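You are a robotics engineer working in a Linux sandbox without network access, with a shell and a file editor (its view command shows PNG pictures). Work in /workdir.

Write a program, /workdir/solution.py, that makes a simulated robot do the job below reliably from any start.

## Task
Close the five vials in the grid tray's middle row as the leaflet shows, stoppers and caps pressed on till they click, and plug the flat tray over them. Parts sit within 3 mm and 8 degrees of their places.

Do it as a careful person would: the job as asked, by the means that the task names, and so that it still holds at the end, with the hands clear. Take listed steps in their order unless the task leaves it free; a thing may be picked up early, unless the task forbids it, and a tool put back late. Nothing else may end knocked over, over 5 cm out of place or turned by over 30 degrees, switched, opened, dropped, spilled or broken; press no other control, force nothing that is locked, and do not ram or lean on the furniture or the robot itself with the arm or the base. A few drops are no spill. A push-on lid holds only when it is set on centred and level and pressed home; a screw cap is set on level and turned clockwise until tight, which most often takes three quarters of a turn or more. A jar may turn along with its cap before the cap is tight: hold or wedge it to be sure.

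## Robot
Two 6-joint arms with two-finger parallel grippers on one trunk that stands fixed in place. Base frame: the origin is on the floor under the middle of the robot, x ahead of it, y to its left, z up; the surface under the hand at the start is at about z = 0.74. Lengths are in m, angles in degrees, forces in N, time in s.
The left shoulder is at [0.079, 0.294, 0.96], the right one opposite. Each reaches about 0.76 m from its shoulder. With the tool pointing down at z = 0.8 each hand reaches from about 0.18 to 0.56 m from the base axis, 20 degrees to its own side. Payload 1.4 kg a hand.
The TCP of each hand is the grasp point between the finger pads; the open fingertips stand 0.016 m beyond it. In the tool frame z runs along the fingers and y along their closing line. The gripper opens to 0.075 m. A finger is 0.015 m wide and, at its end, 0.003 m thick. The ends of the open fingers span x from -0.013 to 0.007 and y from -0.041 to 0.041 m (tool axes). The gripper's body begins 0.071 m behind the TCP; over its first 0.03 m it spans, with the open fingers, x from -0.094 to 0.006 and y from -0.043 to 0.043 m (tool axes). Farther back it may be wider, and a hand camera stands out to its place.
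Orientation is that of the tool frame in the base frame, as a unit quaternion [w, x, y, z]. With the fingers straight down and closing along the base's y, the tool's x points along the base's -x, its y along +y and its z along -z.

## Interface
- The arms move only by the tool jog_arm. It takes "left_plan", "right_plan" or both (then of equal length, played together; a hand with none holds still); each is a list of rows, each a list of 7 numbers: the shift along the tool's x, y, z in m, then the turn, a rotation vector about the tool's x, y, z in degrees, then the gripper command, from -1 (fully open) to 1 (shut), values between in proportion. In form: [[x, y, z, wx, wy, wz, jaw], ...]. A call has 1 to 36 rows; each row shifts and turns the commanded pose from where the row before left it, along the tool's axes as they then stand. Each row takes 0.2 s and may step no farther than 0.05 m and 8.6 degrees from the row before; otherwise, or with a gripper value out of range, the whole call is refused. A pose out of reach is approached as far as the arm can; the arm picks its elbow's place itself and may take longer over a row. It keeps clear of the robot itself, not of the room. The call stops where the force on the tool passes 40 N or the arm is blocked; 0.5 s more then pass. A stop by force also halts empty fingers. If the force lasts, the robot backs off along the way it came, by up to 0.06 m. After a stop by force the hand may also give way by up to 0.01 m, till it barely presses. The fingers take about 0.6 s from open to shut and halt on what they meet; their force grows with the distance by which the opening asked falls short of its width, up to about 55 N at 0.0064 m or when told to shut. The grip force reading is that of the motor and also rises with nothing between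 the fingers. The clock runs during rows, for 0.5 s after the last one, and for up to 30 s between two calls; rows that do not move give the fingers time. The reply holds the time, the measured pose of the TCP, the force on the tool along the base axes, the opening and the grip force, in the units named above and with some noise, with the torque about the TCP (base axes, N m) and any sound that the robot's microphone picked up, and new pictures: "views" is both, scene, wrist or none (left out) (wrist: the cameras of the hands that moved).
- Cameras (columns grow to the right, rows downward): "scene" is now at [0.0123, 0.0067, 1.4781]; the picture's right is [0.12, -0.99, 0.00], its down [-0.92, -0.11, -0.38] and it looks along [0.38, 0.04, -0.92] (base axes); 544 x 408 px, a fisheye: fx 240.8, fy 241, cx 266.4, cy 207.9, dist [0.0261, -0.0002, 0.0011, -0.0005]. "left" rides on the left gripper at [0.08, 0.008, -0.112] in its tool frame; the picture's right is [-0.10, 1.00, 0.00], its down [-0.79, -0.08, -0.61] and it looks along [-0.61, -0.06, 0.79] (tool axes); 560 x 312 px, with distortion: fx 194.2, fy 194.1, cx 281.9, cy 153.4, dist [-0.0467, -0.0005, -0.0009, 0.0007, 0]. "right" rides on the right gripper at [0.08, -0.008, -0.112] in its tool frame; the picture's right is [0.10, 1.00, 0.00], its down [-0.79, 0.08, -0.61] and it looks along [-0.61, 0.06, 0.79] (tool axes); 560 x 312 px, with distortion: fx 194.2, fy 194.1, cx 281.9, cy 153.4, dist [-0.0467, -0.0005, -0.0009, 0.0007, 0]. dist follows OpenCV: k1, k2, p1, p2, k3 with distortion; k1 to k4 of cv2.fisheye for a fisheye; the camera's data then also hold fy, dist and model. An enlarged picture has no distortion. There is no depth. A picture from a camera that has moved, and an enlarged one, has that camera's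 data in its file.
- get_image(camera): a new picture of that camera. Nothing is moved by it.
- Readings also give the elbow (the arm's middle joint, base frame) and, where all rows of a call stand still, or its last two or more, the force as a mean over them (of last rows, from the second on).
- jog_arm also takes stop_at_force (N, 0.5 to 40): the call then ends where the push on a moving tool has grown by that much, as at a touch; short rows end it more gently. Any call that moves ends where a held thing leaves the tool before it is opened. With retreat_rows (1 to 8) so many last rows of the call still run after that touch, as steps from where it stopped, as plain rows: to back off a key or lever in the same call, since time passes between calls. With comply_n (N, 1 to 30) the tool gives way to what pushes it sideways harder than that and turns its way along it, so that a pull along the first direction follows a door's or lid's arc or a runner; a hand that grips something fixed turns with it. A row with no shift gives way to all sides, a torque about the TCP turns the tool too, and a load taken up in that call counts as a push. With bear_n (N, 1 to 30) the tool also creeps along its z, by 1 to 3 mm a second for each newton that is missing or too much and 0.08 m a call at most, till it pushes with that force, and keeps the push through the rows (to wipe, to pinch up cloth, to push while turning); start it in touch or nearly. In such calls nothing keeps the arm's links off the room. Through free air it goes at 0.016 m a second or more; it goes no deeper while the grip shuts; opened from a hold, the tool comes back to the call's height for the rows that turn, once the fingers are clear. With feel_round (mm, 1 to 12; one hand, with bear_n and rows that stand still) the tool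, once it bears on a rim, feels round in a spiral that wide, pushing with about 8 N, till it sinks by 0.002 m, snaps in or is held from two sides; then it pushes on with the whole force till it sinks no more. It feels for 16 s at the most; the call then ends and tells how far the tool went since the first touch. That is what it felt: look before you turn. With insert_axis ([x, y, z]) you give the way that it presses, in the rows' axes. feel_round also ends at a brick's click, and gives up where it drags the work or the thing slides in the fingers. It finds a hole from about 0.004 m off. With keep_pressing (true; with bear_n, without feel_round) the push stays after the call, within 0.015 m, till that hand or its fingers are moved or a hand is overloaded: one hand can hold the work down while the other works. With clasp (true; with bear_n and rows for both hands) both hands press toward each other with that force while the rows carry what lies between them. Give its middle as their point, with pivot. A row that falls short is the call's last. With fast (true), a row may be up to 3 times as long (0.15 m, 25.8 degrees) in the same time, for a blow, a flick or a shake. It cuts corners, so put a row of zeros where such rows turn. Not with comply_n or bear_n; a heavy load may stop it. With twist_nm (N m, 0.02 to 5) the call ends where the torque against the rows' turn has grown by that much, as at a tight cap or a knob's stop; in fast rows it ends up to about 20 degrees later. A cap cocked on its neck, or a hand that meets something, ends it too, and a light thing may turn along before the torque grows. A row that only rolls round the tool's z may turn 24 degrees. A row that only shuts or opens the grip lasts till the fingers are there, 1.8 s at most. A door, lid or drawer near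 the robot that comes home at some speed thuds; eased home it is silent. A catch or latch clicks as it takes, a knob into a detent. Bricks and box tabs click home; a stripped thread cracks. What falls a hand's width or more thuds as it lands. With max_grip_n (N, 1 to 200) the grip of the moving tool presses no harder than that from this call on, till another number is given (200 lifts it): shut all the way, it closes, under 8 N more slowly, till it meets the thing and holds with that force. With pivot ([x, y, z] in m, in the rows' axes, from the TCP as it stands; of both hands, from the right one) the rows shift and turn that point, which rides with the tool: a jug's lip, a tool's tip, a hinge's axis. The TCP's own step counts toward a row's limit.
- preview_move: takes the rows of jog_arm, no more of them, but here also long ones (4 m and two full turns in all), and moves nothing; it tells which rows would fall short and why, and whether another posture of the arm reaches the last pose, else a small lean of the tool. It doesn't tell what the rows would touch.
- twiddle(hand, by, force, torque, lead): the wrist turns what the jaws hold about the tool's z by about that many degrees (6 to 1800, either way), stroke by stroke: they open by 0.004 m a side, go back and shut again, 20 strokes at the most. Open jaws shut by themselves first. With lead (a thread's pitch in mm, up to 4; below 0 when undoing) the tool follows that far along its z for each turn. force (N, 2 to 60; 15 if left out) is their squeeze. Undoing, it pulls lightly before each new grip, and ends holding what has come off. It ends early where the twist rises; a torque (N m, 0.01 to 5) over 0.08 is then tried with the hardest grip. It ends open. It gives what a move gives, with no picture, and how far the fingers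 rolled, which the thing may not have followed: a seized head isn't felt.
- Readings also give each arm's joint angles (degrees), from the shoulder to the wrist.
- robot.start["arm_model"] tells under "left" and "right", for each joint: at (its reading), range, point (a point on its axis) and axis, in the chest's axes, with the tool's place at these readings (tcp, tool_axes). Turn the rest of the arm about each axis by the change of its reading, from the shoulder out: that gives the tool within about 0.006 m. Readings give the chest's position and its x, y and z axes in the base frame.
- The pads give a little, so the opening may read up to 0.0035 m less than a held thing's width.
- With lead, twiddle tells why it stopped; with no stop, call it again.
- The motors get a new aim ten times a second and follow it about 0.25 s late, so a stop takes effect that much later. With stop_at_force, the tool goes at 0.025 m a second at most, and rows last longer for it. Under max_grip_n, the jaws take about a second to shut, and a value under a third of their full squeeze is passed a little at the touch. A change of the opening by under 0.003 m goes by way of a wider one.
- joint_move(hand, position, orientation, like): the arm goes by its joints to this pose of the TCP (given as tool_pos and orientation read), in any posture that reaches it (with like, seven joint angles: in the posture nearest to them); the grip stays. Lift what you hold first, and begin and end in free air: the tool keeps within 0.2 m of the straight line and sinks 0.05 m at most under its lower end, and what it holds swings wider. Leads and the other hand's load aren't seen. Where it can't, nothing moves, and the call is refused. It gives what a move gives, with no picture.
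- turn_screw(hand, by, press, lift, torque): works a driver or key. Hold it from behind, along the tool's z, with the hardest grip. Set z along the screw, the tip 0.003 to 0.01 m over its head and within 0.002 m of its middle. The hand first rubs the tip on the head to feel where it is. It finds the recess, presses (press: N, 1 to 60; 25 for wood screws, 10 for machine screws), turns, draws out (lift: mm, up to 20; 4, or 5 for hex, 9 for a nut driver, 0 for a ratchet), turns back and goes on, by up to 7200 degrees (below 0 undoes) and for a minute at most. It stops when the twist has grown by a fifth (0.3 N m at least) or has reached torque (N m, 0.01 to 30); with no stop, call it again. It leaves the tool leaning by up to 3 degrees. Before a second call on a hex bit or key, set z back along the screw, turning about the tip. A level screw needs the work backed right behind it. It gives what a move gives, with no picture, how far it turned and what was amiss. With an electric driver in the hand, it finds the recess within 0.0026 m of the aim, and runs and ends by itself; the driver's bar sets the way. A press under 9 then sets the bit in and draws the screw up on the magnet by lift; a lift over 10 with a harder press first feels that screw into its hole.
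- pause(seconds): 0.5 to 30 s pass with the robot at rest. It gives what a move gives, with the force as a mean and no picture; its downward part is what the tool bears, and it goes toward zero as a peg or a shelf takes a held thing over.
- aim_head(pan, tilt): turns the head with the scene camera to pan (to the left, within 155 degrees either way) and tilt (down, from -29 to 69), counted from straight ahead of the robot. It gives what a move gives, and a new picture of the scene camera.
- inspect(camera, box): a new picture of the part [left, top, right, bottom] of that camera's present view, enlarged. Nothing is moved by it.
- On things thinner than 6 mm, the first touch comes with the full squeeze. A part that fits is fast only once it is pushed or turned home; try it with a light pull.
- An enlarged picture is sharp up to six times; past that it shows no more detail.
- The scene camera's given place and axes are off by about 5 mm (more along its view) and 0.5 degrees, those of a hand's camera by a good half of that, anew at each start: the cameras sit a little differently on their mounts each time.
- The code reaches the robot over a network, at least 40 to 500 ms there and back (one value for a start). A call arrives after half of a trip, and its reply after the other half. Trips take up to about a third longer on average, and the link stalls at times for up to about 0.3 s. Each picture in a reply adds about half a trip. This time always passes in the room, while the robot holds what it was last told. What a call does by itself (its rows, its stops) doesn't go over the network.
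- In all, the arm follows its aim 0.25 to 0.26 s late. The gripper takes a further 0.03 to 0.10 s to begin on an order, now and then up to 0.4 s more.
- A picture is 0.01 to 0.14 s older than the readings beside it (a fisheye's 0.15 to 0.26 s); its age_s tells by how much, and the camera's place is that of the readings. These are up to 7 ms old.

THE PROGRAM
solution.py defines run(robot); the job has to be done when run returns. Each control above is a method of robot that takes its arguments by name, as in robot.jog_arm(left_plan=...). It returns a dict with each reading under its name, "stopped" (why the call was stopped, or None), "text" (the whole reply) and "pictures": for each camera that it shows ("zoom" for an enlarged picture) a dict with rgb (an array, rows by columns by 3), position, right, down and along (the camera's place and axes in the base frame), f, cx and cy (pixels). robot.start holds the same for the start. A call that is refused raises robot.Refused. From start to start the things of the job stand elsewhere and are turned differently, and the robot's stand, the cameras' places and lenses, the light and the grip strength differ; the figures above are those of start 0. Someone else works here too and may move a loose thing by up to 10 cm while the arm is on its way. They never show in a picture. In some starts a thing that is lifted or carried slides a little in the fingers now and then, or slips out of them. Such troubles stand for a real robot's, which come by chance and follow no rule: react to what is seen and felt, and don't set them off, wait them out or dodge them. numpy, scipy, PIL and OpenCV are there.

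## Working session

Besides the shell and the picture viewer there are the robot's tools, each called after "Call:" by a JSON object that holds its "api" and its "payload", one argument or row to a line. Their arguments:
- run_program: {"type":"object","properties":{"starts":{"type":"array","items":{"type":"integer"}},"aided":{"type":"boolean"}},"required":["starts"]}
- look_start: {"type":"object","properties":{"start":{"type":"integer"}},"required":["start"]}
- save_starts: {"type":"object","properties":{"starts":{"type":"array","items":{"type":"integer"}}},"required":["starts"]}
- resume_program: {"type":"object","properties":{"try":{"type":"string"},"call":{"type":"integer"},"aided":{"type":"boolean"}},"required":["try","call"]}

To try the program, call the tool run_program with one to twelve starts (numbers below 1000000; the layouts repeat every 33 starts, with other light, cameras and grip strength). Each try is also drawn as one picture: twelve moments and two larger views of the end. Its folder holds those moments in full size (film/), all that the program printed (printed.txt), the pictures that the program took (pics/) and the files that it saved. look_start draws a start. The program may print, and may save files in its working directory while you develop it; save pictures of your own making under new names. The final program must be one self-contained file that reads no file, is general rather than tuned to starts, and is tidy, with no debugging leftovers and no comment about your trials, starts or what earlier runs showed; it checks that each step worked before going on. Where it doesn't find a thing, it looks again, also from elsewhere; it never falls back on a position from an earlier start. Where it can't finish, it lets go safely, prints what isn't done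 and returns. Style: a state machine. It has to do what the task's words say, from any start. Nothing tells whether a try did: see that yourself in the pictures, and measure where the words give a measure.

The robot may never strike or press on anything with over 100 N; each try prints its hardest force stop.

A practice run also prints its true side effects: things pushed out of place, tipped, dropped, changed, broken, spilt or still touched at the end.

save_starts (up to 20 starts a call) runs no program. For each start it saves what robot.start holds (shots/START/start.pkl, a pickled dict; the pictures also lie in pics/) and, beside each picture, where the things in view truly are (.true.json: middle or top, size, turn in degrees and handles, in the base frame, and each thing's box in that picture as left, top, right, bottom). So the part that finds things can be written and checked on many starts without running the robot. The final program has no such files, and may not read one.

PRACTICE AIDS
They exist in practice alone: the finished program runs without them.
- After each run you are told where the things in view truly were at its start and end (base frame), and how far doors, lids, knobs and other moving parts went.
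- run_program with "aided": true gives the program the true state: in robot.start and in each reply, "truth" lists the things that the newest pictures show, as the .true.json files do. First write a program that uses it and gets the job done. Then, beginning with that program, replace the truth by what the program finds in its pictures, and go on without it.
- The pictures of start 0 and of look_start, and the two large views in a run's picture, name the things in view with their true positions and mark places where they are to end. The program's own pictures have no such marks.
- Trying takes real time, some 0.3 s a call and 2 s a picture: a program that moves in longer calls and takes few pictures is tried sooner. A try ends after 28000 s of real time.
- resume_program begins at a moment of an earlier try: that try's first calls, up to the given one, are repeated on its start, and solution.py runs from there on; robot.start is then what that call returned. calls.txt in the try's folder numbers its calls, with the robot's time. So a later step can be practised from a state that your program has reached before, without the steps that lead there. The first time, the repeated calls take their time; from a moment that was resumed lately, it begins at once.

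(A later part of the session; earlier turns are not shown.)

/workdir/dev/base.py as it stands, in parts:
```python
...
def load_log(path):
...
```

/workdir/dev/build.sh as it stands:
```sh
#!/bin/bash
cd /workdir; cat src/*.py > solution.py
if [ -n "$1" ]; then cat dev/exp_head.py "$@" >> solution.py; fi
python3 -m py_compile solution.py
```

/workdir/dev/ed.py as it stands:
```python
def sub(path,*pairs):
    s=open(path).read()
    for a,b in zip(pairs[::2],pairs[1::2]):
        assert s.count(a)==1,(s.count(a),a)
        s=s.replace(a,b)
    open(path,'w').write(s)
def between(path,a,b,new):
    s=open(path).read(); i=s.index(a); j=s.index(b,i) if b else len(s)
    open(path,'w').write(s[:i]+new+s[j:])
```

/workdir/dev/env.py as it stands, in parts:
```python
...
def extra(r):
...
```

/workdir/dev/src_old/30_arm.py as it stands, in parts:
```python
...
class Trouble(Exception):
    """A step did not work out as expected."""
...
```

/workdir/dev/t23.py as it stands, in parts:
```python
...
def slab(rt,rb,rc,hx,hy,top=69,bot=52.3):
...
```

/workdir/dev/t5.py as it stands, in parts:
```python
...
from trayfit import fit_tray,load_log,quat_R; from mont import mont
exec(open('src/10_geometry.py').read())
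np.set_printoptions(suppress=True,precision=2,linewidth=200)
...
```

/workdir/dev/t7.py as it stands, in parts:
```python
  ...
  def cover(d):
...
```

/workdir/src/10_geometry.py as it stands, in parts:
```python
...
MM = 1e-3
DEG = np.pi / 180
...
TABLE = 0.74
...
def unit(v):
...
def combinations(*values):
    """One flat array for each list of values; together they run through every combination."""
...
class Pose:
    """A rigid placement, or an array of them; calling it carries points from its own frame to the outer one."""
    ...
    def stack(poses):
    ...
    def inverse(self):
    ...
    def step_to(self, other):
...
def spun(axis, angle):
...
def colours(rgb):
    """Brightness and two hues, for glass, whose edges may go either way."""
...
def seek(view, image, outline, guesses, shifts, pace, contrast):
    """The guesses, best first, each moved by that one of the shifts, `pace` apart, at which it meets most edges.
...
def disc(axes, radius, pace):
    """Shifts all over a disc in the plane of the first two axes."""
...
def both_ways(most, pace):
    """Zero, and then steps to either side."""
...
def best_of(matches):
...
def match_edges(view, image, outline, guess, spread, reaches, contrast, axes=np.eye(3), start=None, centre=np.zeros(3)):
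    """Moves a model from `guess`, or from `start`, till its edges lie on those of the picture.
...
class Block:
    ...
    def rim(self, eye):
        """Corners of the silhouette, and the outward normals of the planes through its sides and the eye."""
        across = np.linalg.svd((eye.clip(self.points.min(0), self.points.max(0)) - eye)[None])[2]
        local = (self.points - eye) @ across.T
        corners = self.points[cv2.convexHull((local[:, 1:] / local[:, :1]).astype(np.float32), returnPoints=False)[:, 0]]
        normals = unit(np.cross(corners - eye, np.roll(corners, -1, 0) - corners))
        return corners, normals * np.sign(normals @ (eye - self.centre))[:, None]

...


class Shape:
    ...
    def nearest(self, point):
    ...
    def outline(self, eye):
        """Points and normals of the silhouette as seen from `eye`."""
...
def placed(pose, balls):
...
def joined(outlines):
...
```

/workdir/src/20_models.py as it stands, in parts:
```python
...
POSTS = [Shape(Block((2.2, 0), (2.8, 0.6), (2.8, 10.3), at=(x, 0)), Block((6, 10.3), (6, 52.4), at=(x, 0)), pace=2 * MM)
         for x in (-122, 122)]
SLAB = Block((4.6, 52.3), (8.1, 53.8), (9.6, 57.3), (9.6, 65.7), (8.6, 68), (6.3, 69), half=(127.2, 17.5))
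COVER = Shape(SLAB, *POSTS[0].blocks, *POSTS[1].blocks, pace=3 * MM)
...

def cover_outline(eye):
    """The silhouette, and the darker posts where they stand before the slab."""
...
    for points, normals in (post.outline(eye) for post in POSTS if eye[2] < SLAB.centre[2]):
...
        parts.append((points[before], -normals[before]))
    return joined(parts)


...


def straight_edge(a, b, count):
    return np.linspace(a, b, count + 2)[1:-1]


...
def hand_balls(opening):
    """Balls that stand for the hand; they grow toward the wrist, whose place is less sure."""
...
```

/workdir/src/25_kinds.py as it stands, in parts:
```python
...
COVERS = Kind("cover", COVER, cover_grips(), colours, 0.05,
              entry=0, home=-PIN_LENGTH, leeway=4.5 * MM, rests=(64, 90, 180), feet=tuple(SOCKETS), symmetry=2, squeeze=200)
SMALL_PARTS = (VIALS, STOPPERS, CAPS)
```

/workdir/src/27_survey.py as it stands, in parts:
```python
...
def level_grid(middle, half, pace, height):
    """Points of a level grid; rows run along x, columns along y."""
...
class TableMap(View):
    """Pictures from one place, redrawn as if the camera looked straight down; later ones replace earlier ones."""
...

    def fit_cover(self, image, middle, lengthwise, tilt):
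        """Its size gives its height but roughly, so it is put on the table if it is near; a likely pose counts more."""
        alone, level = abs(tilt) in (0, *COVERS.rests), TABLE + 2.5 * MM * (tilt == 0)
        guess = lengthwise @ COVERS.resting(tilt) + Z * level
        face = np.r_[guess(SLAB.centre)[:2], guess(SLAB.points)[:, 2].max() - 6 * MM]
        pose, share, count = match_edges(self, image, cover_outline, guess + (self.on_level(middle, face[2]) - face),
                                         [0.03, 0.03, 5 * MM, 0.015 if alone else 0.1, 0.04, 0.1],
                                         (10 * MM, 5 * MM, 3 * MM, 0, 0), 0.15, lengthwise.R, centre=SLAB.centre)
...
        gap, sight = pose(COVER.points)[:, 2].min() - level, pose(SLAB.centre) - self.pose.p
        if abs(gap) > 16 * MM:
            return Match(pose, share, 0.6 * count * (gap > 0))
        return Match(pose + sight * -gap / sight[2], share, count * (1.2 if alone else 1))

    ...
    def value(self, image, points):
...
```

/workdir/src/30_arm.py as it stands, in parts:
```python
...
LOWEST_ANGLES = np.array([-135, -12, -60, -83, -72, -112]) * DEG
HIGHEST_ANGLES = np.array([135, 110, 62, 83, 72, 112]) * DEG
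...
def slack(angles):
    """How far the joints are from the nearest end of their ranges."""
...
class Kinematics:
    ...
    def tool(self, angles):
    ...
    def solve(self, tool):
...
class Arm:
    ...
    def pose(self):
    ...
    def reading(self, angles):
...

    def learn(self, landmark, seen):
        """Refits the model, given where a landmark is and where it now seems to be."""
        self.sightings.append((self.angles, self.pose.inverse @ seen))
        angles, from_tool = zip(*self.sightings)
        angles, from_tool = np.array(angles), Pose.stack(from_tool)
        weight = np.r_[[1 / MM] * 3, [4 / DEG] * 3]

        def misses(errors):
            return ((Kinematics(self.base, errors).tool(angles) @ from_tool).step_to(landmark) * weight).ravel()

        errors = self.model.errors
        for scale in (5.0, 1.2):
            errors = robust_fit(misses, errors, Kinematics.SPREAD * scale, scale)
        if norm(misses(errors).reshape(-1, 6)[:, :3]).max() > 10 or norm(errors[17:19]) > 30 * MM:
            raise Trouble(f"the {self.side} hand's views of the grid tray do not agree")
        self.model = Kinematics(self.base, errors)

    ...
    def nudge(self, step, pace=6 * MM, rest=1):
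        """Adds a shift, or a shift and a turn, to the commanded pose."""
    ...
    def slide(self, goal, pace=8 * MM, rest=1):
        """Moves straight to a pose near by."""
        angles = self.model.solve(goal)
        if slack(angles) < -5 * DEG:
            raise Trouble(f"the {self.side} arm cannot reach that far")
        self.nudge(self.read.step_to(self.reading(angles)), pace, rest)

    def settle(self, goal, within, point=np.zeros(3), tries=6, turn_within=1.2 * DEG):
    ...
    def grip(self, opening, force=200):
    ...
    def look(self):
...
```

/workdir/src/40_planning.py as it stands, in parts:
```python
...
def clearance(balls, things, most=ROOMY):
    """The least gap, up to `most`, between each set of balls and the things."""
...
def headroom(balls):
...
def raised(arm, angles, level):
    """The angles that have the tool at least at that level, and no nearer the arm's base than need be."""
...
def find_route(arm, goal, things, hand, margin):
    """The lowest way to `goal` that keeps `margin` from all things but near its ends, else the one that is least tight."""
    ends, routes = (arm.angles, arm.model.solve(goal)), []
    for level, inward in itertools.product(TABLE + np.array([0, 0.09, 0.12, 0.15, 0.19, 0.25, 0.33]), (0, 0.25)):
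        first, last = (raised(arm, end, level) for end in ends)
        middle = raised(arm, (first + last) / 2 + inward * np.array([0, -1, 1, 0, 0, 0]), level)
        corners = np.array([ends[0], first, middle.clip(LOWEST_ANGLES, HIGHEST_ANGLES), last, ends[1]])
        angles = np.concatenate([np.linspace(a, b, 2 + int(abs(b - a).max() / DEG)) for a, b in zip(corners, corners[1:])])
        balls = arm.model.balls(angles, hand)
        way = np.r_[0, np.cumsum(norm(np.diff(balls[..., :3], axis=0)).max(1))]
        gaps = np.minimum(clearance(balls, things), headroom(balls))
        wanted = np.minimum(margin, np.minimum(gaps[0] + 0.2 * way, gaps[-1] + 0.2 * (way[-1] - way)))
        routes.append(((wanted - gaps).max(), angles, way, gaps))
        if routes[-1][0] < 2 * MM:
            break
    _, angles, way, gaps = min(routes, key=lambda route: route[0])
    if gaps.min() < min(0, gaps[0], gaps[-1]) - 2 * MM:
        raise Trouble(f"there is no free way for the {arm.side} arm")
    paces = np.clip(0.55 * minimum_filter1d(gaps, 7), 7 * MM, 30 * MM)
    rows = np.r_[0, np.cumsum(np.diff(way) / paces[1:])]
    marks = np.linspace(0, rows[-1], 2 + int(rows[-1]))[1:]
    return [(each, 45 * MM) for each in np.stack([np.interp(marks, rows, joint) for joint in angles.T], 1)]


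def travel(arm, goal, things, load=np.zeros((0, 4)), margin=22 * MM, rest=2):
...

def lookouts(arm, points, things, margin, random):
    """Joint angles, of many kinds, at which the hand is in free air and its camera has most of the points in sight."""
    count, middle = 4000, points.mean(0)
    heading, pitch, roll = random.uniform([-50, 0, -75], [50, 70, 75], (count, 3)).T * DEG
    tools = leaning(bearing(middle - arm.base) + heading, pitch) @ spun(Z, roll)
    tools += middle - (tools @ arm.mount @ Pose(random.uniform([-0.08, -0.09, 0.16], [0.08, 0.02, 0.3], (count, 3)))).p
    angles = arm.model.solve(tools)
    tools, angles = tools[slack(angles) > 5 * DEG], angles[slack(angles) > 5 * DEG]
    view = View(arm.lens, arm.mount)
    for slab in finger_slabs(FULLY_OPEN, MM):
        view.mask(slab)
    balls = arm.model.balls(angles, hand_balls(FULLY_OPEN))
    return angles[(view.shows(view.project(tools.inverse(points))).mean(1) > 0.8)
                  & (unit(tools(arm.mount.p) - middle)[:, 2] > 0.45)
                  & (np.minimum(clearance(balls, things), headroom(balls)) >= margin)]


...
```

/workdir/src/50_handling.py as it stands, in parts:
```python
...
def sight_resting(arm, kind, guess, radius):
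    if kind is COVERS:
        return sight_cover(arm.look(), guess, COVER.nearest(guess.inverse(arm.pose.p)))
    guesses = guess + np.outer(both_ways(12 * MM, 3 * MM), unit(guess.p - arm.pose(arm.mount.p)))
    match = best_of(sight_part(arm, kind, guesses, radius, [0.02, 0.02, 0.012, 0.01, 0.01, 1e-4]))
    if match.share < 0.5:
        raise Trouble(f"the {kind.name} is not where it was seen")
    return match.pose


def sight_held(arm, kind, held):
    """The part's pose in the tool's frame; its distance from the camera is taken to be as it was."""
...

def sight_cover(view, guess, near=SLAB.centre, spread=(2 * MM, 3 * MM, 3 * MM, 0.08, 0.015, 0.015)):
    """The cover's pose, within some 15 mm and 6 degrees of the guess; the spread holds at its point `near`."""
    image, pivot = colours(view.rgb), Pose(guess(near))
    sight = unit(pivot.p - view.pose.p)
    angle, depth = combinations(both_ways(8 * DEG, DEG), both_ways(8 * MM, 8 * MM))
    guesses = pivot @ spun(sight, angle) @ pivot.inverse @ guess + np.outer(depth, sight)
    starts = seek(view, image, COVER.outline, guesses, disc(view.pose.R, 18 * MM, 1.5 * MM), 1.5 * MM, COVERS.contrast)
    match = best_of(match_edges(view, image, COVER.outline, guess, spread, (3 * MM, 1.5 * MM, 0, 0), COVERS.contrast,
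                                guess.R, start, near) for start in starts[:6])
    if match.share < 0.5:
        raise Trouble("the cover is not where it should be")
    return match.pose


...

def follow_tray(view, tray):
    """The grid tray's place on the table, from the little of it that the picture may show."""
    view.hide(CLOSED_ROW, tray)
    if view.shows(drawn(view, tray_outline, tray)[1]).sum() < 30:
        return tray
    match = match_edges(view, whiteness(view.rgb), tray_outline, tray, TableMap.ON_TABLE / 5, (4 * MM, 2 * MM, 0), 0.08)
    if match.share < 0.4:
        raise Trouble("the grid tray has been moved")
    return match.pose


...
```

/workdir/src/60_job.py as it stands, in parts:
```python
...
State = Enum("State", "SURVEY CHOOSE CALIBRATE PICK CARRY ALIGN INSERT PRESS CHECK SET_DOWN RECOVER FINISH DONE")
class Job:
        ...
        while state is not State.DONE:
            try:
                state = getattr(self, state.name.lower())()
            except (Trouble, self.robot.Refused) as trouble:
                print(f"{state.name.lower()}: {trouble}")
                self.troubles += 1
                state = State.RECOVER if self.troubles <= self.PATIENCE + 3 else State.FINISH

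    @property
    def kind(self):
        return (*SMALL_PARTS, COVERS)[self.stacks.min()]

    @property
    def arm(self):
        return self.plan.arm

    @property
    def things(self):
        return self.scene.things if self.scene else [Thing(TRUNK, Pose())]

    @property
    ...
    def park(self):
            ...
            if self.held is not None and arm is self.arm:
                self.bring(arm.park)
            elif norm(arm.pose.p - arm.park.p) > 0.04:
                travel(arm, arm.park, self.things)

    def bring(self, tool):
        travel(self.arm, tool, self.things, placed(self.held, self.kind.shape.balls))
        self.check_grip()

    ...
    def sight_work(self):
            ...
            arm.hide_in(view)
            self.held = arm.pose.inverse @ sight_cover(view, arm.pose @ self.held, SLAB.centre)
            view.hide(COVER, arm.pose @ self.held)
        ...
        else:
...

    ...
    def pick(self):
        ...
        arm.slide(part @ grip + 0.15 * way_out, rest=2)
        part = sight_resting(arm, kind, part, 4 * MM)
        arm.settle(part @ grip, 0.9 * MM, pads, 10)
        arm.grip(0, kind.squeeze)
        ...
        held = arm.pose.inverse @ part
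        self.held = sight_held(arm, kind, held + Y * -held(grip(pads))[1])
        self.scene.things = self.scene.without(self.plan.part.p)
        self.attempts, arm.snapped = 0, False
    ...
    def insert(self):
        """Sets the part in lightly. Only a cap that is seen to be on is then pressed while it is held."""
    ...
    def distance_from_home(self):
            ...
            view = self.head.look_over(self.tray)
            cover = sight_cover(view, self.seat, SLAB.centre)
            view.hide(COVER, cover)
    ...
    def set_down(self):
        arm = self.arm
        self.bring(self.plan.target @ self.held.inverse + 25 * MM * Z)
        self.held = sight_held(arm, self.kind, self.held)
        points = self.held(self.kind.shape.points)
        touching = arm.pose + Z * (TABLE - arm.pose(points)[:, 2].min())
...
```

```bash
cd /workdir && export OMP_NUM_THREADS=1 OPENBLAS_NUM_THREADS=1 && python3 - <<'E'
import sys; sys.path.insert(0,'dev')
from ed import *
sub('src/10_geometry.py','''        return corners, normals * np.sign(normals @ (eye - self.centre))[:, None]
''','''        return corners, normals * np.sign(normals @ (eye - self.centre))[:, None]

    def beside(self, points, eye):
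        """How far outside the silhouette the points are seen."""
        return ((points - eye) @ self.rim(eye)[1].T).max(1)
''')
between('src/20_models.py','def cover_outline','def straight_edge','''def cover_outline(eye):
    """The silhouette, and the darker posts where they stand before the slab."""
    parts = [COVER.outline(eye)]
    for points, normals in (post.outline(eye) for post in POSTS if eye[2] < SLAB.centre[2]):
        before = SLAB.beside(points, eye) < 0
        parts.append((points[before], -normals[before]))
    return joined(parts)


def cover_face(eye):
    """Points all over the slab that no post hides."""
    points = np.stack(combinations(both_ways(128 * MM, 2 * MM), both_ways(18 * MM, 2 * MM), SLAB.centre[2:]), -1)
    hidden = [post.blocks[-1].beside(points, eye) < 3 * MM for post in POSTS]
    return points[~np.any(hidden, 0) | (eye[2] > SLAB.centre[2])]


''')
sub('src/27_survey.py','''        gap, sight = pose(COVER.points)[:, 2].min() - level''','''        shades = self.value(image, pose(cover_face(pose.inverse(self.pose.p))))
        count /= 1 + (shades < np.median(shades) - 0.4).sum() / 100
        gap, sight = pose(COVER.points)[:, 2].min() - level''')
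E
time python3 dev/t25.py runs/005_start* runs/020_start{0,1,19} runs/019_start3; python3 dev/t26.py 005_start9:2 005_start3:2 005_start0:2
```

```text
005_start0 2 [-1.4 -0.7  3. ] tilt 178.9/180 yaw -0.2 179:0.79/310 179:0.79/256 174:0.72/230
005_start1 2 [-0.5 -3.7  1.4] tilt 89.4/90 yaw 0.6 89:0.74/211 88:0.76/186 89:0.76/185
005_start10 2 [ 1.9 -0.4  0.6] tilt 1.7/2 yaw -0.0 2:0.90/262 2:0.90/219 5:0.86/208
005_start14 2 [-2.6 -0.7  2.9] tilt 2.3/2 yaw 0.0 2:0.91/254 2:0.91/211 4:0.91/208
005_start16 2 [ 0.6 -0.8  1.9] tilt 90.0/90 yaw 0.4 90:0.87/186 90:0.87/155 90:0.86/152
005_start2 2 [ 4.3 -3.  -1.5] tilt 0.4/0 yaw 0.0 0:0.84/245 0:0.84/204 5:0.78/189
005_start3 2 [-0.  -3.1  4. ] tilt 3.2/3 yaw 0.9 3:0.86/258 4:0.85/212 60:0.85/186
005_start4 2 [-6.4 -0.2  3. ] tilt 0.2/0 yaw -0.3 0:0.92/260 1:0.92/218 2:0.92/217
005_start5 2 [-0.8 -4.9  0.1] tilt 1.0/0 yaw -0.1 1:0.84/238 1:0.85/199 2:0.82/192
005_start7 2 [-4.8  5.   4.8] tilt 0.9/0 yaw -0.2 1:0.91/259 2:0.91/218 3:0.91/218
005_start8 2 [ 1.9 -1.3  1.1] tilt 179.7/180 yaw 0.1 180:0.75/304 179:0.77/258 179:0.76/257
005_start9 2 [-2.9 -7.6  2.6] tilt 164.5/164 yaw 1.3 165:0.62/204 160:0.61/201 171:0.60/192
020_start0 3 [-1.  -0.5  3. ] tilt 178.9/180 yaw -0.2 179:0.79/307 179:0.79/256 174:0.70/226
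020_start0 63 [-262.2  500.1 -949.5] tilt 0.0/130 yaw -25.0 
020_start0 73 [-264.2  501.1 -952.5] tilt 0.0/130 yaw -25.0 
020_start0 98 [-0.4  2.1  2.6] tilt 65.4/66 yaw -0.3 65:0.94/208 67:0.93/175 67:0.94/173
020_start1 3 [ 0.1 -3.6  1.1] tilt 89.3/90 yaw 0.5 89:0.76/230 88:0.75/195 89:0.76/189
020_start1 67 [-1.2 -1.8  2.4] tilt 89.8/90 yaw -0.4 90:0.91/49 90:0.91/40 90:0.89/40
020_start19 3 [-4.   0.9  4.2] tilt 0.6/0 yaw 0.1 1:0.82/241 2:0.84/201 1:0.82/199
020_start19 65 [-0.1 -1.5 -0.4] tilt 0.8/0 yaw 0.3 1:0.89/264 1:0.89/218 3:0.88/213
020_start19 106 [12.5 -2.  13.9] tilt 124.9/90 yaw -0.1 125:0.63/195 90:0.94/74 90:0.93/62
019_start3 3 [ 0.  -3.1  4.1] tilt 3.2/3 yaw 1.0 3:0.86/259 53:0.85/188 8:0.80/190
real	0m24.770s
user	0m43.939s
sys	0m2.169s
```

View /workdir/pics/a.png

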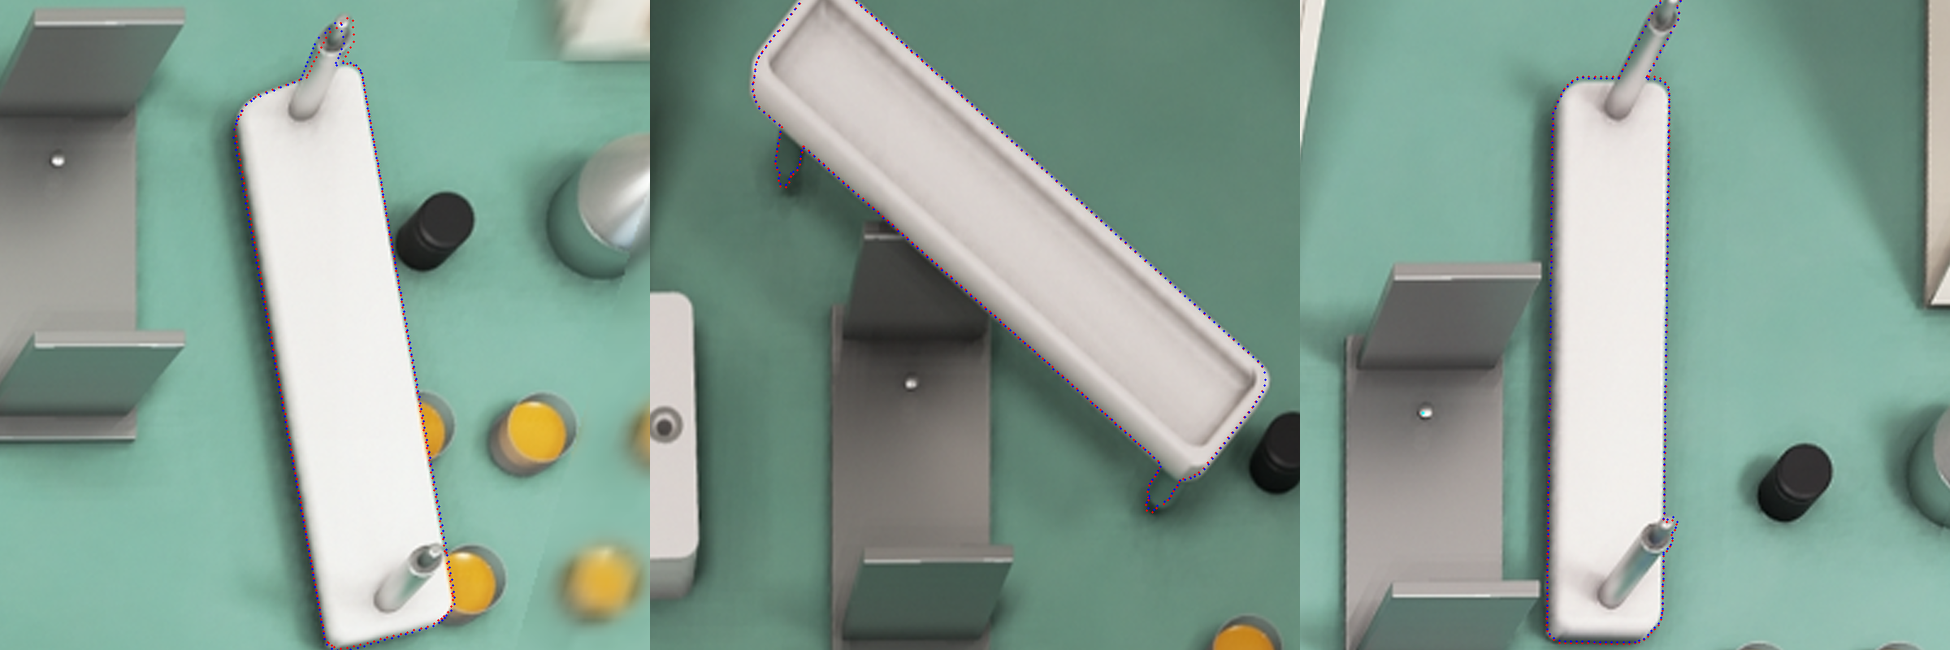

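```bash
cd /workdir && export OMP_NUM_THREADS=1 OPENBLAS_NUM_THREADS=1 && python3 - <<'E'
import sys; sys.path.insert(0,'dev')
from ed import *
between('src/20_models.py','def cover_face','def straight_edge','')
sub('src/27_survey.py','''        shades = self.value(image, pose(cover_face(pose.inverse(self.pose.p))))
        count /= 1 + (shades < np.median(shades) - 0.4).sum() / 100
''','''        count /= 1 + self.stains(image, pose) / 100
''','''    def fit_cover(self''','''    def stains(self, image, cover):
        """At how many points the cover's slab is darker than elsewhere along it, with no post before it."""
        eye, face = cover.inverse(self.pose.p), level_grid((0, 0), (0.129, 0.019), 2 * MM, SLAB.centre[2])
        shades = self.value(image, cover(face))
        spots = face[shades < np.median(shades, 0) - 0.4]
        hidden = [post.blocks[-1].beside(spots, eye) < 3 * MM for post in POSTS if eye[2] < SLAB.centre[2]]
        return len(spots) - np.sum(hidden)

    def fit_cover(self''')
E
time python3 dev/t25.py runs/005_start{1,3,9,16} runs/020_start{0,1,19}
```

```text
005_start1 2 [-0.5 -3.7  1.4] tilt 89.4/90 yaw 0.6 89:0.74/272 89:0.76/233 88:0.76/233
005_start3 2 [-0.  -3.1  4. ] tilt 3.2/3 yaw 0.9 3:0.86/258 4:0.85/212 60:0.85/186
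005_start9 2 [-2.9 -7.6  2.6] tilt 164.5/164 yaw 1.3 165:0.62/204 160:0.61/201 171:0.60/194
005_start16 2 [ 0.6 -0.8  1.9] tilt 90.0/90 yaw 0.4 90:0.87/184 90:0.87/153 90:0.85/149
020_start0 3 [-1.  -0.5  3. ] tilt 178.9/180 yaw -0.2 179:0.79/307 179:0.79/256 174:0.70/226
020_start0 63 [-262.2  500.1 -949.5] tilt 0.0/130 yaw -25.0 
020_start0 73 [-264.2  501.1 -952.5] tilt 0.0/130 yaw -25.0 
020_start0 98 [-0.4  2.1  2.6] tilt 65.4/66 yaw -0.3 65:0.94/272 67:0.94/228 67:0.93/227
020_start1 3 [ 0.1 -3.6  1.1] tilt 89.3/90 yaw 0.5 89:0.76/282 89:0.76/233 89:0.75/229
020_start1 67 [-1.2 -1.8  2.4] tilt 89.8/90 yaw -0.4 90:0.91/299 90:0.91/250 90:0.89/241
020_start19 3 [-4.   0.9  4.2] tilt 0.6/0 yaw 0.1 1:0.82/241 2:0.84/201 1:0.82/199
020_start19 65 [-0.1 -1.5 -0.4] tilt 0.8/0 yaw 0.3 1:0.89/264 1:0.89/218 3:0.88/213
020_start19 106 [-1.4 -0.7  1. ] tilt 90.2/90 yaw -0.3 90:0.94/302 90:0.93/251 90:0.93/251
real	0m15.372s
user	0m25.608s
sys	0m1.080s
```

```bash
cd /workdir && grep -v "learn\|^ *$" runs/020_start0/printed.txt | cut -c1-220 | sed -n 10,42p
```

```text
choose: no way is found to move the cover
#33 t=81 RECOVER cover [3 3 3 3 3]
#33 t=81 SURVEY cover [3 3 3 3 3]
   seen [5, 5, 5, 1] tray [512.2 -29.  768. ] 88.4
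#40 t=81 CHOOSE cover [3 3 3 3 3]
   plan right seat None cost 17.3 part [ 612.7 -370.3  809.3] tilt 180 slant 120 [-122.    -4.    26.4] [  8.  57. -13.  61. -58. 104.] [-16.  56.  -6.  70.  -8. -17.]
#40 t=81 PICK cover [3 3 3 3 3]
    #42 snap rest [ 612.6 -370.2  774.8] 179.9 ([0.611, -0.365, 0.774], 180, 180.0) F [-0.5 -1.   2.4] w 26.4
    #48 snap rest [ 612.6 -370.2  774.8] 179.9 ([0.611, -0.365, 0.774], 180, 180.0) F [-0.7 -0.3  2.6] w 26.4
    #54 snap held [ 613.  -370.3  773.7] 179.6 ([0.613, -0.365, 0.774], 180, 180.0) F [-7.1 -2.5  2. ] w 13.4
#56 t=120 SET_DOWN cover [3 3 3 3 3]
set_down: there is no free way for the right arm
#56 t=120 RECOVER cover [3 3 3 3 3]
#58 t=124 SURVEY cover [3 3 3 3 3]
    #61 snap brought [ 264.5 -498.5  982.9] 129.8 ([0.262, -0.496, 0.984], 130, -155.0) F [ 1.9 -4.3 -0.2] w 13.2
   seen [5, 5, 5, 0] tray [512.2 -29.1 768. ] 88.4
#69 t=134 CHOOSE cover [3 3 3 3 3]
choose: no way is found to move the cover
#69 t=134 RECOVER cover [3 3 3 3 3]
#69 t=134 SURVEY cover [3 3 3 3 3]
    #71 snap brought [ 266.4 -499.1  986. ] 130.3 ([0.264, -0.497, 0.987], 130, -155.0) F [ 0.1  1.5 -5.6] w 13.2
   seen [5, 5, 5, 0] tray [512.2 -29.1 768. ] 88.4
#79 t=146 CHOOSE cover [3 3 3 3 3]
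   plan right seat None cost 17.1 part [512.2 -29.1 757.7] tilt 0 slant 120 [-122.    -4.    26.4] [  15.  118.  -77. -188.   14.  -12.] [-17.  55.  -4.  69.  -5. -12.]
#79 t=146 SET_DOWN cover [3 3 3 3 3]
    #81 snap brought [ 336.4 -279.7  792. ] 92.2 ([0.342, -0.277, 0.783], 112, -100.0) F [-6.2  1.2  1.2] w 13.2
    lower (-0.6 0.5 11.1|4) (-1.4 0.8 10.9|6) (-2.7 0.8 10.5|7) (-2.6 1.1 10.0|7) (-3.2 1.6 9.8|8) P(-2.4 0.6 8.9|7) P(-1.9 0.8 8.0|9) P(-1.6 0.4 7.5|10) P(-1.0 0.0 7.0|13) turn 3.2 w 13.3
#96 t=179 SURVEY cover [3 3 3 3 3]
   seen [5, 5, 5, 1] tray [512.2 -29.  768. ] 88.4
#104 t=185 CHOOSE cover [3 3 3 3 3]
   plan right seat None cost 17.1 part [512.2 -29.1 757.7] tilt 0 slant 120 [-122.    -4.    26.4] [  15.  118.  -77. -188.   14.  -12.] [-17.  55.  -4.  69.  -5. -12.]
#104 t=185 FINISH cover [3 3 3 3 3]
[3 3 3 3 3]
```

```bash
cd /workdir && export OMP_NUM_THREADS=1 OPENBLAS_NUM_THREADS=1 && time python3 dev/t11.py sc runs/005_start* 2>&1 | cut -c1-170
```

```text
005_start0 tray [512.5 -28.9]
    vial r0:1.4/25 r2:1.5/25 l4:1.5/25 r1:1.6/20 l3:2.4/45 3.0
    stopper r0:0.1/25 r1:0.2/25 l3:0.3/30 l2:0.3/35 l4:3.8/50 2.3
    cap l4:0.1/30 r0:0.2/30 l3:0.2/30 r1:0.2/25 r2:0.3/30 2.7
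    r 9.6 179->90 post -122 [7 53 -7 55 -59 105] [34 44 13 30 30 90] 11s
    l 2.7 90->0 rim 67 [-16 46 -9 51 0 -50] [-59 76 -10 -66 57 90] 0s
005_start1 tray [565.1 -22.5]
    vial r0:1.5/30 l4:1.5/30 l2:1.6/35 r1:2.1/25 l3:2.2/45 2.3
    stopper r0:0.2/30 l4:0.3/35 r1:0.5/35 l3:0.5/35 r2:0.5/35 2.8
    cap l4:0.3/35 r1:0.4/35 r2:0.5/35 l3:0.5/35 r0:10.3/45 7.8
    r 4.9 89->64 rim 13 [-10 50 -9 9 15 -19] [44 37 23 -18 3 -40] 5s
    l 5.2 64->0 rim 57 [-51 46 -2 30 24 51] [-55 85 -34 -52 65 90] 0s
005_start10 tray [634.  -71.5]
    vial r0:1.6/35 r2:1.7/40 l4:1.8/42 r1:2.2/45 l3:3.2/55 1.5
    stopper l4:0.8/45 r0:0.6/42 r1:0.9/40 r3:1.1/45 r2:1.1/42 1.8
    cap r0:0.7/42 l4:0.9/45 r1:1.3/40 r2:1.5/48 r3:1.6/45 1.6
    l 7.6 2->90 rim 80 [-54 94 -49 -48 -19 91] [5 40 14 42 -29 -72] 6s
    l 2.3 90->0 rim 22 [-22 31 15 43 9 -102] [-48 88 -41 -49 41 89] 0s
005_start14 tray [597.6 -17.4]
    vial r0:1.5/30 l4:1.6/35 l2:1.8/40 r1:2.2/45 l3:2.3/45 1.9
    stopper r0:0.4/35 l4:0.4/40 r1:0.8/42 l3:0.8/40 r2:0.9/40 2.2
    cap r0:0.4/35 l4:0.4/40 r1:0.7/42 l3:0.9/40 r2:3.8/40 1.6
    l 2.7 2->0 rim 23 [-47 82 -20 -63 -37 92] [-48 78 -15 -64 48 90] 0s
005_start16 tray [646.7   5.5]
    vial l4:1.7/40 r0:1.8/42 l2:2.1/48 l3:2.5/45 r1:2.5/48 2.1
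    stopper l4:0.6/42 r0:1.0/45 l3:1.2/48 r1:1.3/48 l2:2.0/50 1.8
    cap l4:0.7/45 r0:1.2/45 l3:1.3/45 r1:1.7/45 l2:2.1/50 1.6
    r 5.7 90->0 rim -99 [14 65 -46 50 -8 22] [47 84 -31 -54 -61 89] 0s
005_start2 tray [613.2  18. ]
    vial l4:1.6/35 r0:1.6/35 l2:1.7/40 l3:2.2/45 r1:2.3/45 2.9
    stopper l4:0.5/40 r0:0.5/40 l3:0.9/40 r1:1.0/42 l2:1.0/45 2.1
    cap l4:0.5/40 r0:0.8/42 l3:0.9/40 r1:1.1/42 r2:1.4/48 1.9
    l 7.7 0->90 rim 101 [-48 89 -38 -52 8 -90] [-51 52 -6 -7 -8 7] 6s
    r 1.5 90->0 rim -23 [-4 46 -9 51 0 58] [47 79 -20 -61 -46 -90] 0s
005_start3 tray [610.3  69. ]
    vial l4:1.5/30 l2:1.7/35 l0:1.9/42 l3:2.3/42 l1:2.4/45 2.5
    stopper l4:0.4/35 r0:0.7/42 l3:0.7/35 l2:0.8/40 l1:1.0/42 2.1
    cap l4:0.4/35 l3:0.7/35 r0:0.7/42 l2:0.8/40 l1:1.0/42 2.1
    r 11.1 3->0 width -13 [0 59 -29 22 34 -39] [15 39 9 -4 -10 11] 11s
    l 7.9 0->0 rim 90 [-38 75 -1 -74 -41 90] [-47 83 -28 -56 59 90] 5s
005_start4 tray [534.1  63.5]
    vial l4:1.5/25 l1:1.5/30 l2:1.6/30 r0:1.7/40 l3:1.9/20 2.8
    stopper l3:0.2/25 l4:0.2/25 l2:0.2/30 r0:0.3/35 l1:0.3/35 3.0
    cap l4:0.1/25 l3:0.2/25 l2:0.2/30 r0:0.2/35 l1:0.3/35 2.6
    r 1.1 0->0 width -12 [8 24 41 -27 -7 6] [26 64 -42 41 44 -56] 0s
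005_start5 tray [479.7  58.7]
    vial r0:1.4/25 l1:1.5/25 l2:1.5/25 r4:1.7/40 r3:2.8/50 3.5
    stopper l4:0.1/25 r0:0.1/30 l3:0.3/25 l2:0.6/25 l1:0.2/30 2.8
    cap r0:0.1/25 l2:0.1/25 l1:0.2/25 l3:0.1/25 l4:0.5/42 2.7
    r 0.3 1->0 width 1 [10 25 28 0 -6 8] [35 54 -28 39 27 -47] 0s
005_start7 tray [528.7  76.5]
    vial l1:1.5/30 l2:1.5/30 r0:1.5/30 l3:1.6/25 l4:1.9/25 3.0
    stopper l2:0.2/30 l3:0.2/25 l4:0.3/25 r1:0.4/35 r0:0.8/45 2.3
    cap l4:0.2/30 r0:0.2/30 l2:0.2/30 l3:0.3/25 l1:0.3/30 2.9
    r 0.6 1->0 width -12 [5 27 34 -23 -2 2] [29 58 -29 27 40 -45] 0s
005_start8 tray [610.1  76.5]
    vial l3:1.5/35 l4:1.6/35 l1:1.7/40 r0:1.9/42 l2:2.4/42 2.3
    stopper l4:0.4/35 l3:0.7/35 l2:0.8/35 r0:0.8/45 l1:0.9/42 1.9
    cap l4:0.4/35 l3:0.7/35 r0:0.7/42 l2:0.8/40 l1:1.0/42 2.4
    l 9.5 180->90 post -120 [-31 65 -25 -4 -35 23] [-39 49 5 54 26 22] 11s
    l 3.2 90->0 rim 67 [-1 59 -33 63 0 -20] [-43 74 -5 -70 43 90] 0s
005_start9 tray [510.5 -90.6]
    vial r1:1.4/25 l4:1.5/25 r0:1.5/25 l2:1.6/35 l3:1.9/25 2.9
    stopper l4:0.1/30 r0:0.2/30 r2:0.2/25 r1:0.3/25 l3:0.3/35 2.8
    cap l4:0.1/30 r0:0.2/30 l3:0.3/35 r1:0.3/25 l2:0.4/40 2.6
    r 9.8 165->180 width -0 [-18 40 10 15 -4 -32] [50 51 -11 35 7 -28] 11s
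    l 8.9 180->90 post -122 [-62 34 27 -9 37 -39] [-45 47 15 38 38 70] 6s
    l 1.8 90->0 rim 22 [-20 49 -14 34 -3 9] [-59 75 -9 -68 49 90] 0s
real	1m40.567s
user	3m6.383s
sys	0m1.257s
```

```bash
cd /workdir && export OMP_NUM_THREADS=1 OPENBLAS_NUM_THREADS=1 && python3 - <<'E'
import sys; sys.path.insert(0,'dev')
from ed import *
between('src/50_handling.py','def sight_cover','def follow_tray','''def sight_cover(view, guess, near, free_axis, spread):
    """The cover's pose. The spread holds at the point `near`, for its length, for `free_axis` and square to both."""
    image, pivot = colours(view.rgb), Pose(guess(COVER.nearest(guess.inverse(near))))
    third = unit(np.cross(guess.R @ [1, 0, 0.01], free_axis))
    guesses = pivot @ spun(free_axis, both_ways(24 * DEG, DEG)) @ pivot.inverse @ guess
    starts = seek(view, image, COVER.outline, guesses, disc(view.pose.R, 18 * MM, 1.5 * MM), 1.5 * MM, COVERS.contrast)
    match = best_of(match_edges(view, image, COVER.outline, guess, spread, (3 * MM, 1.5 * MM, 0, 0), COVERS.contrast,
                                np.c_[np.cross(free_axis, third), free_axis, third], start, guess.inverse(pivot.p))
                    for start in [guess] + starts[:5])
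    if match.share < 0.5:
        raise Trouble("the cover is not where it should be")
    return match.pose


def sight_resting_cover(view, guess, near):
    return sight_cover(view, guess, near, Z, [2 * MM, 3 * MM, 3 * MM, 0.08, 0.015, 0.015])


def sight_held_cover(view, tool, held):
    """The cover's pose in the tool's frame; it turns most easily about the pads' closing line."""
    return tool.inverse @ sight_cover(view, tool @ held, tool.p, tool.R[:, 1], [4 * MM, 1.2 * MM, 4 * MM, 0.1, 0.3, 0.008])


''')
sub('src/50_handling.py','''    if kind is COVERS:
        return sight_cover(arm.look(), guess, COVER.nearest(guess.inverse(arm.pose.p)))
''','''    if kind is COVERS:
        return sight_resting_cover(arm.look(), guess, arm.pose.p)
''','''    if kind is COVERS:
        return held
''','''    if kind is COVERS:
        return sight_held_cover(arm.look(), arm.pose, held)
''')
sub('src/60_job.py',"self.held = arm.pose.inverse @ sight_cover(view, arm.pose @ self.held, SLAB.centre)","self.held = sight_held_cover(view, arm.pose, self.plan.grip.poses.inverse)",
'''        part = sight_resting(arm, kind, part, 4 * MM)
''','''        if kind in SMALL_PARTS:
            part = sight_resting(arm, kind, part, 4 * MM)
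''','''        self.held = sight_held(arm, kind, held + Y * -held(grip(pads))[1])
''','''        self.held = held + Y * -held(grip(pads))[1]
        if kind in SMALL_PARTS:
            self.held = sight_held(arm, kind, self.held)
''','''        self.bring(self.plan.target @ self.held.inverse + 25 * MM * Z)
        self.held = sight_held(arm, self.kind, self.held)
''','''        self.bring(self.plan.target @ self.held.inverse + 40 * MM * Z)
        self.held = sight_held(arm, self.kind, self.held)
        self.bring(self.plan.target @ self.held.inverse + 20 * MM * Z)
''')
sub('src/40_planning.py','''    ends, routes = (arm.angles, arm.model.solve(goal)), []
''','''    ends, routes = (arm.angles, arm.angles_for(goal)), []
''')
sub('src/30_arm.py','''        """Moves straight to a pose near by."""
        angles = self.model.solve(goal)
        if slack(angles) < -5 * DEG:
            raise Trouble(f"the {self.side} arm cannot reach that far")
        self.nudge(self.read.step_to(self.reading(angles)), pace, rest)
''','''        """Moves straight to a pose near by."""
        self.nudge(self.read.step_to(self.reading(self.angles_for(goal))), pace, rest)
''','''    def learn(self, landmark''','''    def angles_for(self, tool):
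        angles = self.model.solve(tool)
        if slack(angles) < -5 * DEG:
            raise Trouble(f"the {self.side} arm cannot reach that far")
        return angles

    def learn(self, landmark''')
E
cat > dev/job.py <<'E'
"""load(run,n,state): a pickled job, with the current src"""
from env import *
import env,gzip,pickle
class _R: pass
def load(run,n,state):
    class U(pickle.Unpickler):
        def persistent_load(s,i):
            if isinstance(i,tuple): m=TableMap.__new__(TableMap); m.__dict__.update(i[1]); return m
            return _R if i=='robot' else getattr(env,i)
    with gzip.open(f'runs/{run}/job_{n}_{state}.pkl','rb') as f: return U(f).load()
def name(shape): return next((n for n,v in vars(env).items() if v is shape),'clutter')
E
cat > /tmp/v.py <<'E'
import sys; sys.path.insert(0,'/workdir/dev')
from job import *
J=load('020_start0',56,'set_down'); arm=J.arm; goal=J.plan.target@J.held.inverse+25*MM*Z
H=hand_balls(arm.opening); hand=np.r_[H,placed(J.held,COVER.balls)]; things=J.things
print(arm.angles/DEG,arm.model.solve(goal)/DEG)
ends=(arm.angles,arm.model.solve(goal))
for level, inward in itertools.product(TABLE + np.array([0, 0.09, 0.12, 0.15, 0.19, 0.25, 0.33]), (0, 0.25)):
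    first, last = (raised(arm, end, level) for end in ends)
    middle = raised(arm, (first + last) / 2 + inward * np.array([0, -1, 1, 0, 0, 0]), level)
    corners = np.array([ends[0], first, middle.clip(LOWEST_ANGLES, HIGHEST_ANGLES), last, ends[1]])
    angles = np.concatenate([np.linspace(a, b, 2 + int(abs(b - a).max() / DEG)) for a, b in zip(corners, corners[1:])])
    balls = arm.model.balls(angles, hand)
    g=[(round(c.min()*1e3),name(t.shape),int(c.argmin()),len(c)) for t in things for c in [clearance(balls,[t])]]+[(round(headroom(balls).min()*1e3),'table')]
    print('%.2f'%level,inward,sorted(g)[:2])
L=load_log('runs/020_start0')
for i in (79,80): print(L[i][0],len(L[i][1].get('right_plan',[])),extra(L[i][2]))
E
python3 -W error::RuntimeWarning /tmp/v.py; ls runs/020_start0/job*
```

```text
[  8.2  56.  -13.6  64.7 -58.1 103.2] [-15.9  52.8  -6.   73.5  -7.5 -17.5]
0.74 0 [(-156, 'table'), (-14, 'CAP', 33, 128)]
0.74 0.25 [(-114, 'table'), (-15, 'CAP', 39, 128)]
0.83 0 [(-111, 'table'), (-15, 'CAP', 62, 138)]
0.83 0.25 [(-82, 'table'), (-14, 'CAP', 82, 138)]
0.86 0 [(-81, 'table'), (-14, 'CAP', 95, 148)]
0.86 0.25 [(-55, 'table'), (-13, 'CAP', 88, 148)]
0.89 0 [(-50, 'table'), (-16, 'CAP', 86, 160)]
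0.89 0.25 [(-27, 'table'), (-14, 'CAP', 76, 159)]
0.93 0 [(-18, 'table'), (-14, 'STAND', 65, 197)]
0.93 0.25 [(-16, 'CAP', 81, 197), (-13, 'STAND', 63, 197)]
0.99 0 [(-156, 'table'), (-14, 'CAP', 33, 128)]
0.99 0.25 [(-114, 'table'), (-15, 'CAP', 39, 128)]
1.07 0 [(-156, 'table'), (-14, 'CAP', 33, 128)]
1.07 0.25 [(-114, 'table'), (-15, 'CAP', 39, 128)]
inspect 0 []
jog_arm 22 []
runs/020_start0/job_0_survey.pkl
runs/020_start0/job_104_choose.pkl
runs/020_start0/job_25_survey.pkl
runs/020_start0/job_33_choose.pkl
runs/020_start0/job_33_recover.pkl
runs/020_start0/job_33_survey.pkl
runs/020_start0/job_40_choose.pkl
runs/020_start0/job_40_pick.pkl
runs/020_start0/job_56_recover.pkl
runs/020_start0/job_56_set_down.pkl
runs/020_start0/job_58_survey.pkl
runs/020_start0/job_69_choose.pkl
runs/020_start0/job_69_recover.pkl
runs/020_start0/job_69_survey.pkl
runs/020_start0/job_79_choose.pkl
runs/020_start0/job_79_set_down.pkl
runs/020_start0/job_96_survey.pkl
runs/020_start0/job_9_choose.pkl
```

```bash
cd /workdir && export OMP_NUM_THREADS=1 OPENBLAS_NUM_THREADS=1 && python3 - <<'E'
import sys; sys.path.insert(0,'dev')
from ed import *
sub('src/40_planning.py','''    for level, inward in itertools.product(TABLE + np.array([0, 0.09, 0.12, 0.15, 0.19, 0.25, 0.33]), (0, 0.25)):
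        first, last = (raised(arm, end, level) for end in ends)
        middle = raised(arm, (first + last) / 2 + inward * np.array([0, -1, 1, 0, 0, 0]), level)
        corners = np.array([ends[0], first, middle.clip(LOWEST_ANGLES, HIGHEST_ANGLES), last, ends[1]])
''','''    levels = TABLE + np.array([0, 0.09, 0.12, 0.15, 0.19, 0.25, 0.33])
    for lift, level, inward in itertools.product((0, 0.3, 0.6), levels, (0, 0.25)):
        first, last = (raised(arm, end, level) for end in ends)
        middles = np.linspace(first, last, 5)[1:4] if lift else np.array([first + last]) / 2
        middles = (middles + [0, -inward - lift, inward, 0, 0, 0]).clip(LOWEST_ANGLES, HIGHEST_ANGLES)
        corners = np.array([ends[0], first, *(raised(arm, middle, level) for middle in middles), last, ends[1]])
''','''def lookouts(''','''def parking_pose(arm, things, load):
    """The pose nearest the arm's own place, out of the head's sight, in which its load touches nothing."""
    out, roll = combinations([0, 0.05, 0.1], both_ways(90 * DEG, 15 * DEG))
    tools = arm.park @ spun(Z, roll) + np.outer(out, unit(arm.park.p - arm.base))
    return tools[clearance(placed(tools, load), things).argmax()]


def lookouts(''')
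sub('src/60_job.py','''                self.bring(arm.park)
''','''                self.bring(parking_pose(arm, self.things, self.load))
''','''        travel(self.arm, tool, self.things, placed(self.held, self.kind.shape.balls))
''','''        travel(self.arm, tool, self.things, self.load)
''','''    @property
    def seat(self):''','''    @property
    def load(self):
        return placed(self.held, self.kind.shape.balls)

    @property
    def seat(self):''',"cover = sight_cover(view, self.seat, SLAB.centre)","cover = sight_cover(view, self.seat, self.seat.p, Z, [2 * MM, 0.03, 2 * MM, 0.1, 0.01, 0.1])")
E
cat > dev/c3.py <<'E'
def setup(job): job.stacks[:]=3; return State.SURVEY
E
dev/build.sh dev/trace.py && python3 -W error::RuntimeWarning dev/smoke.py 019_start7 70 | tail -3; dev/build.sh dev/trace.py dev/c3.py
```

```text
smoke ok
[-3.4  0.8 -2.9  2.5 13.5 -0.5] 13M	.
```

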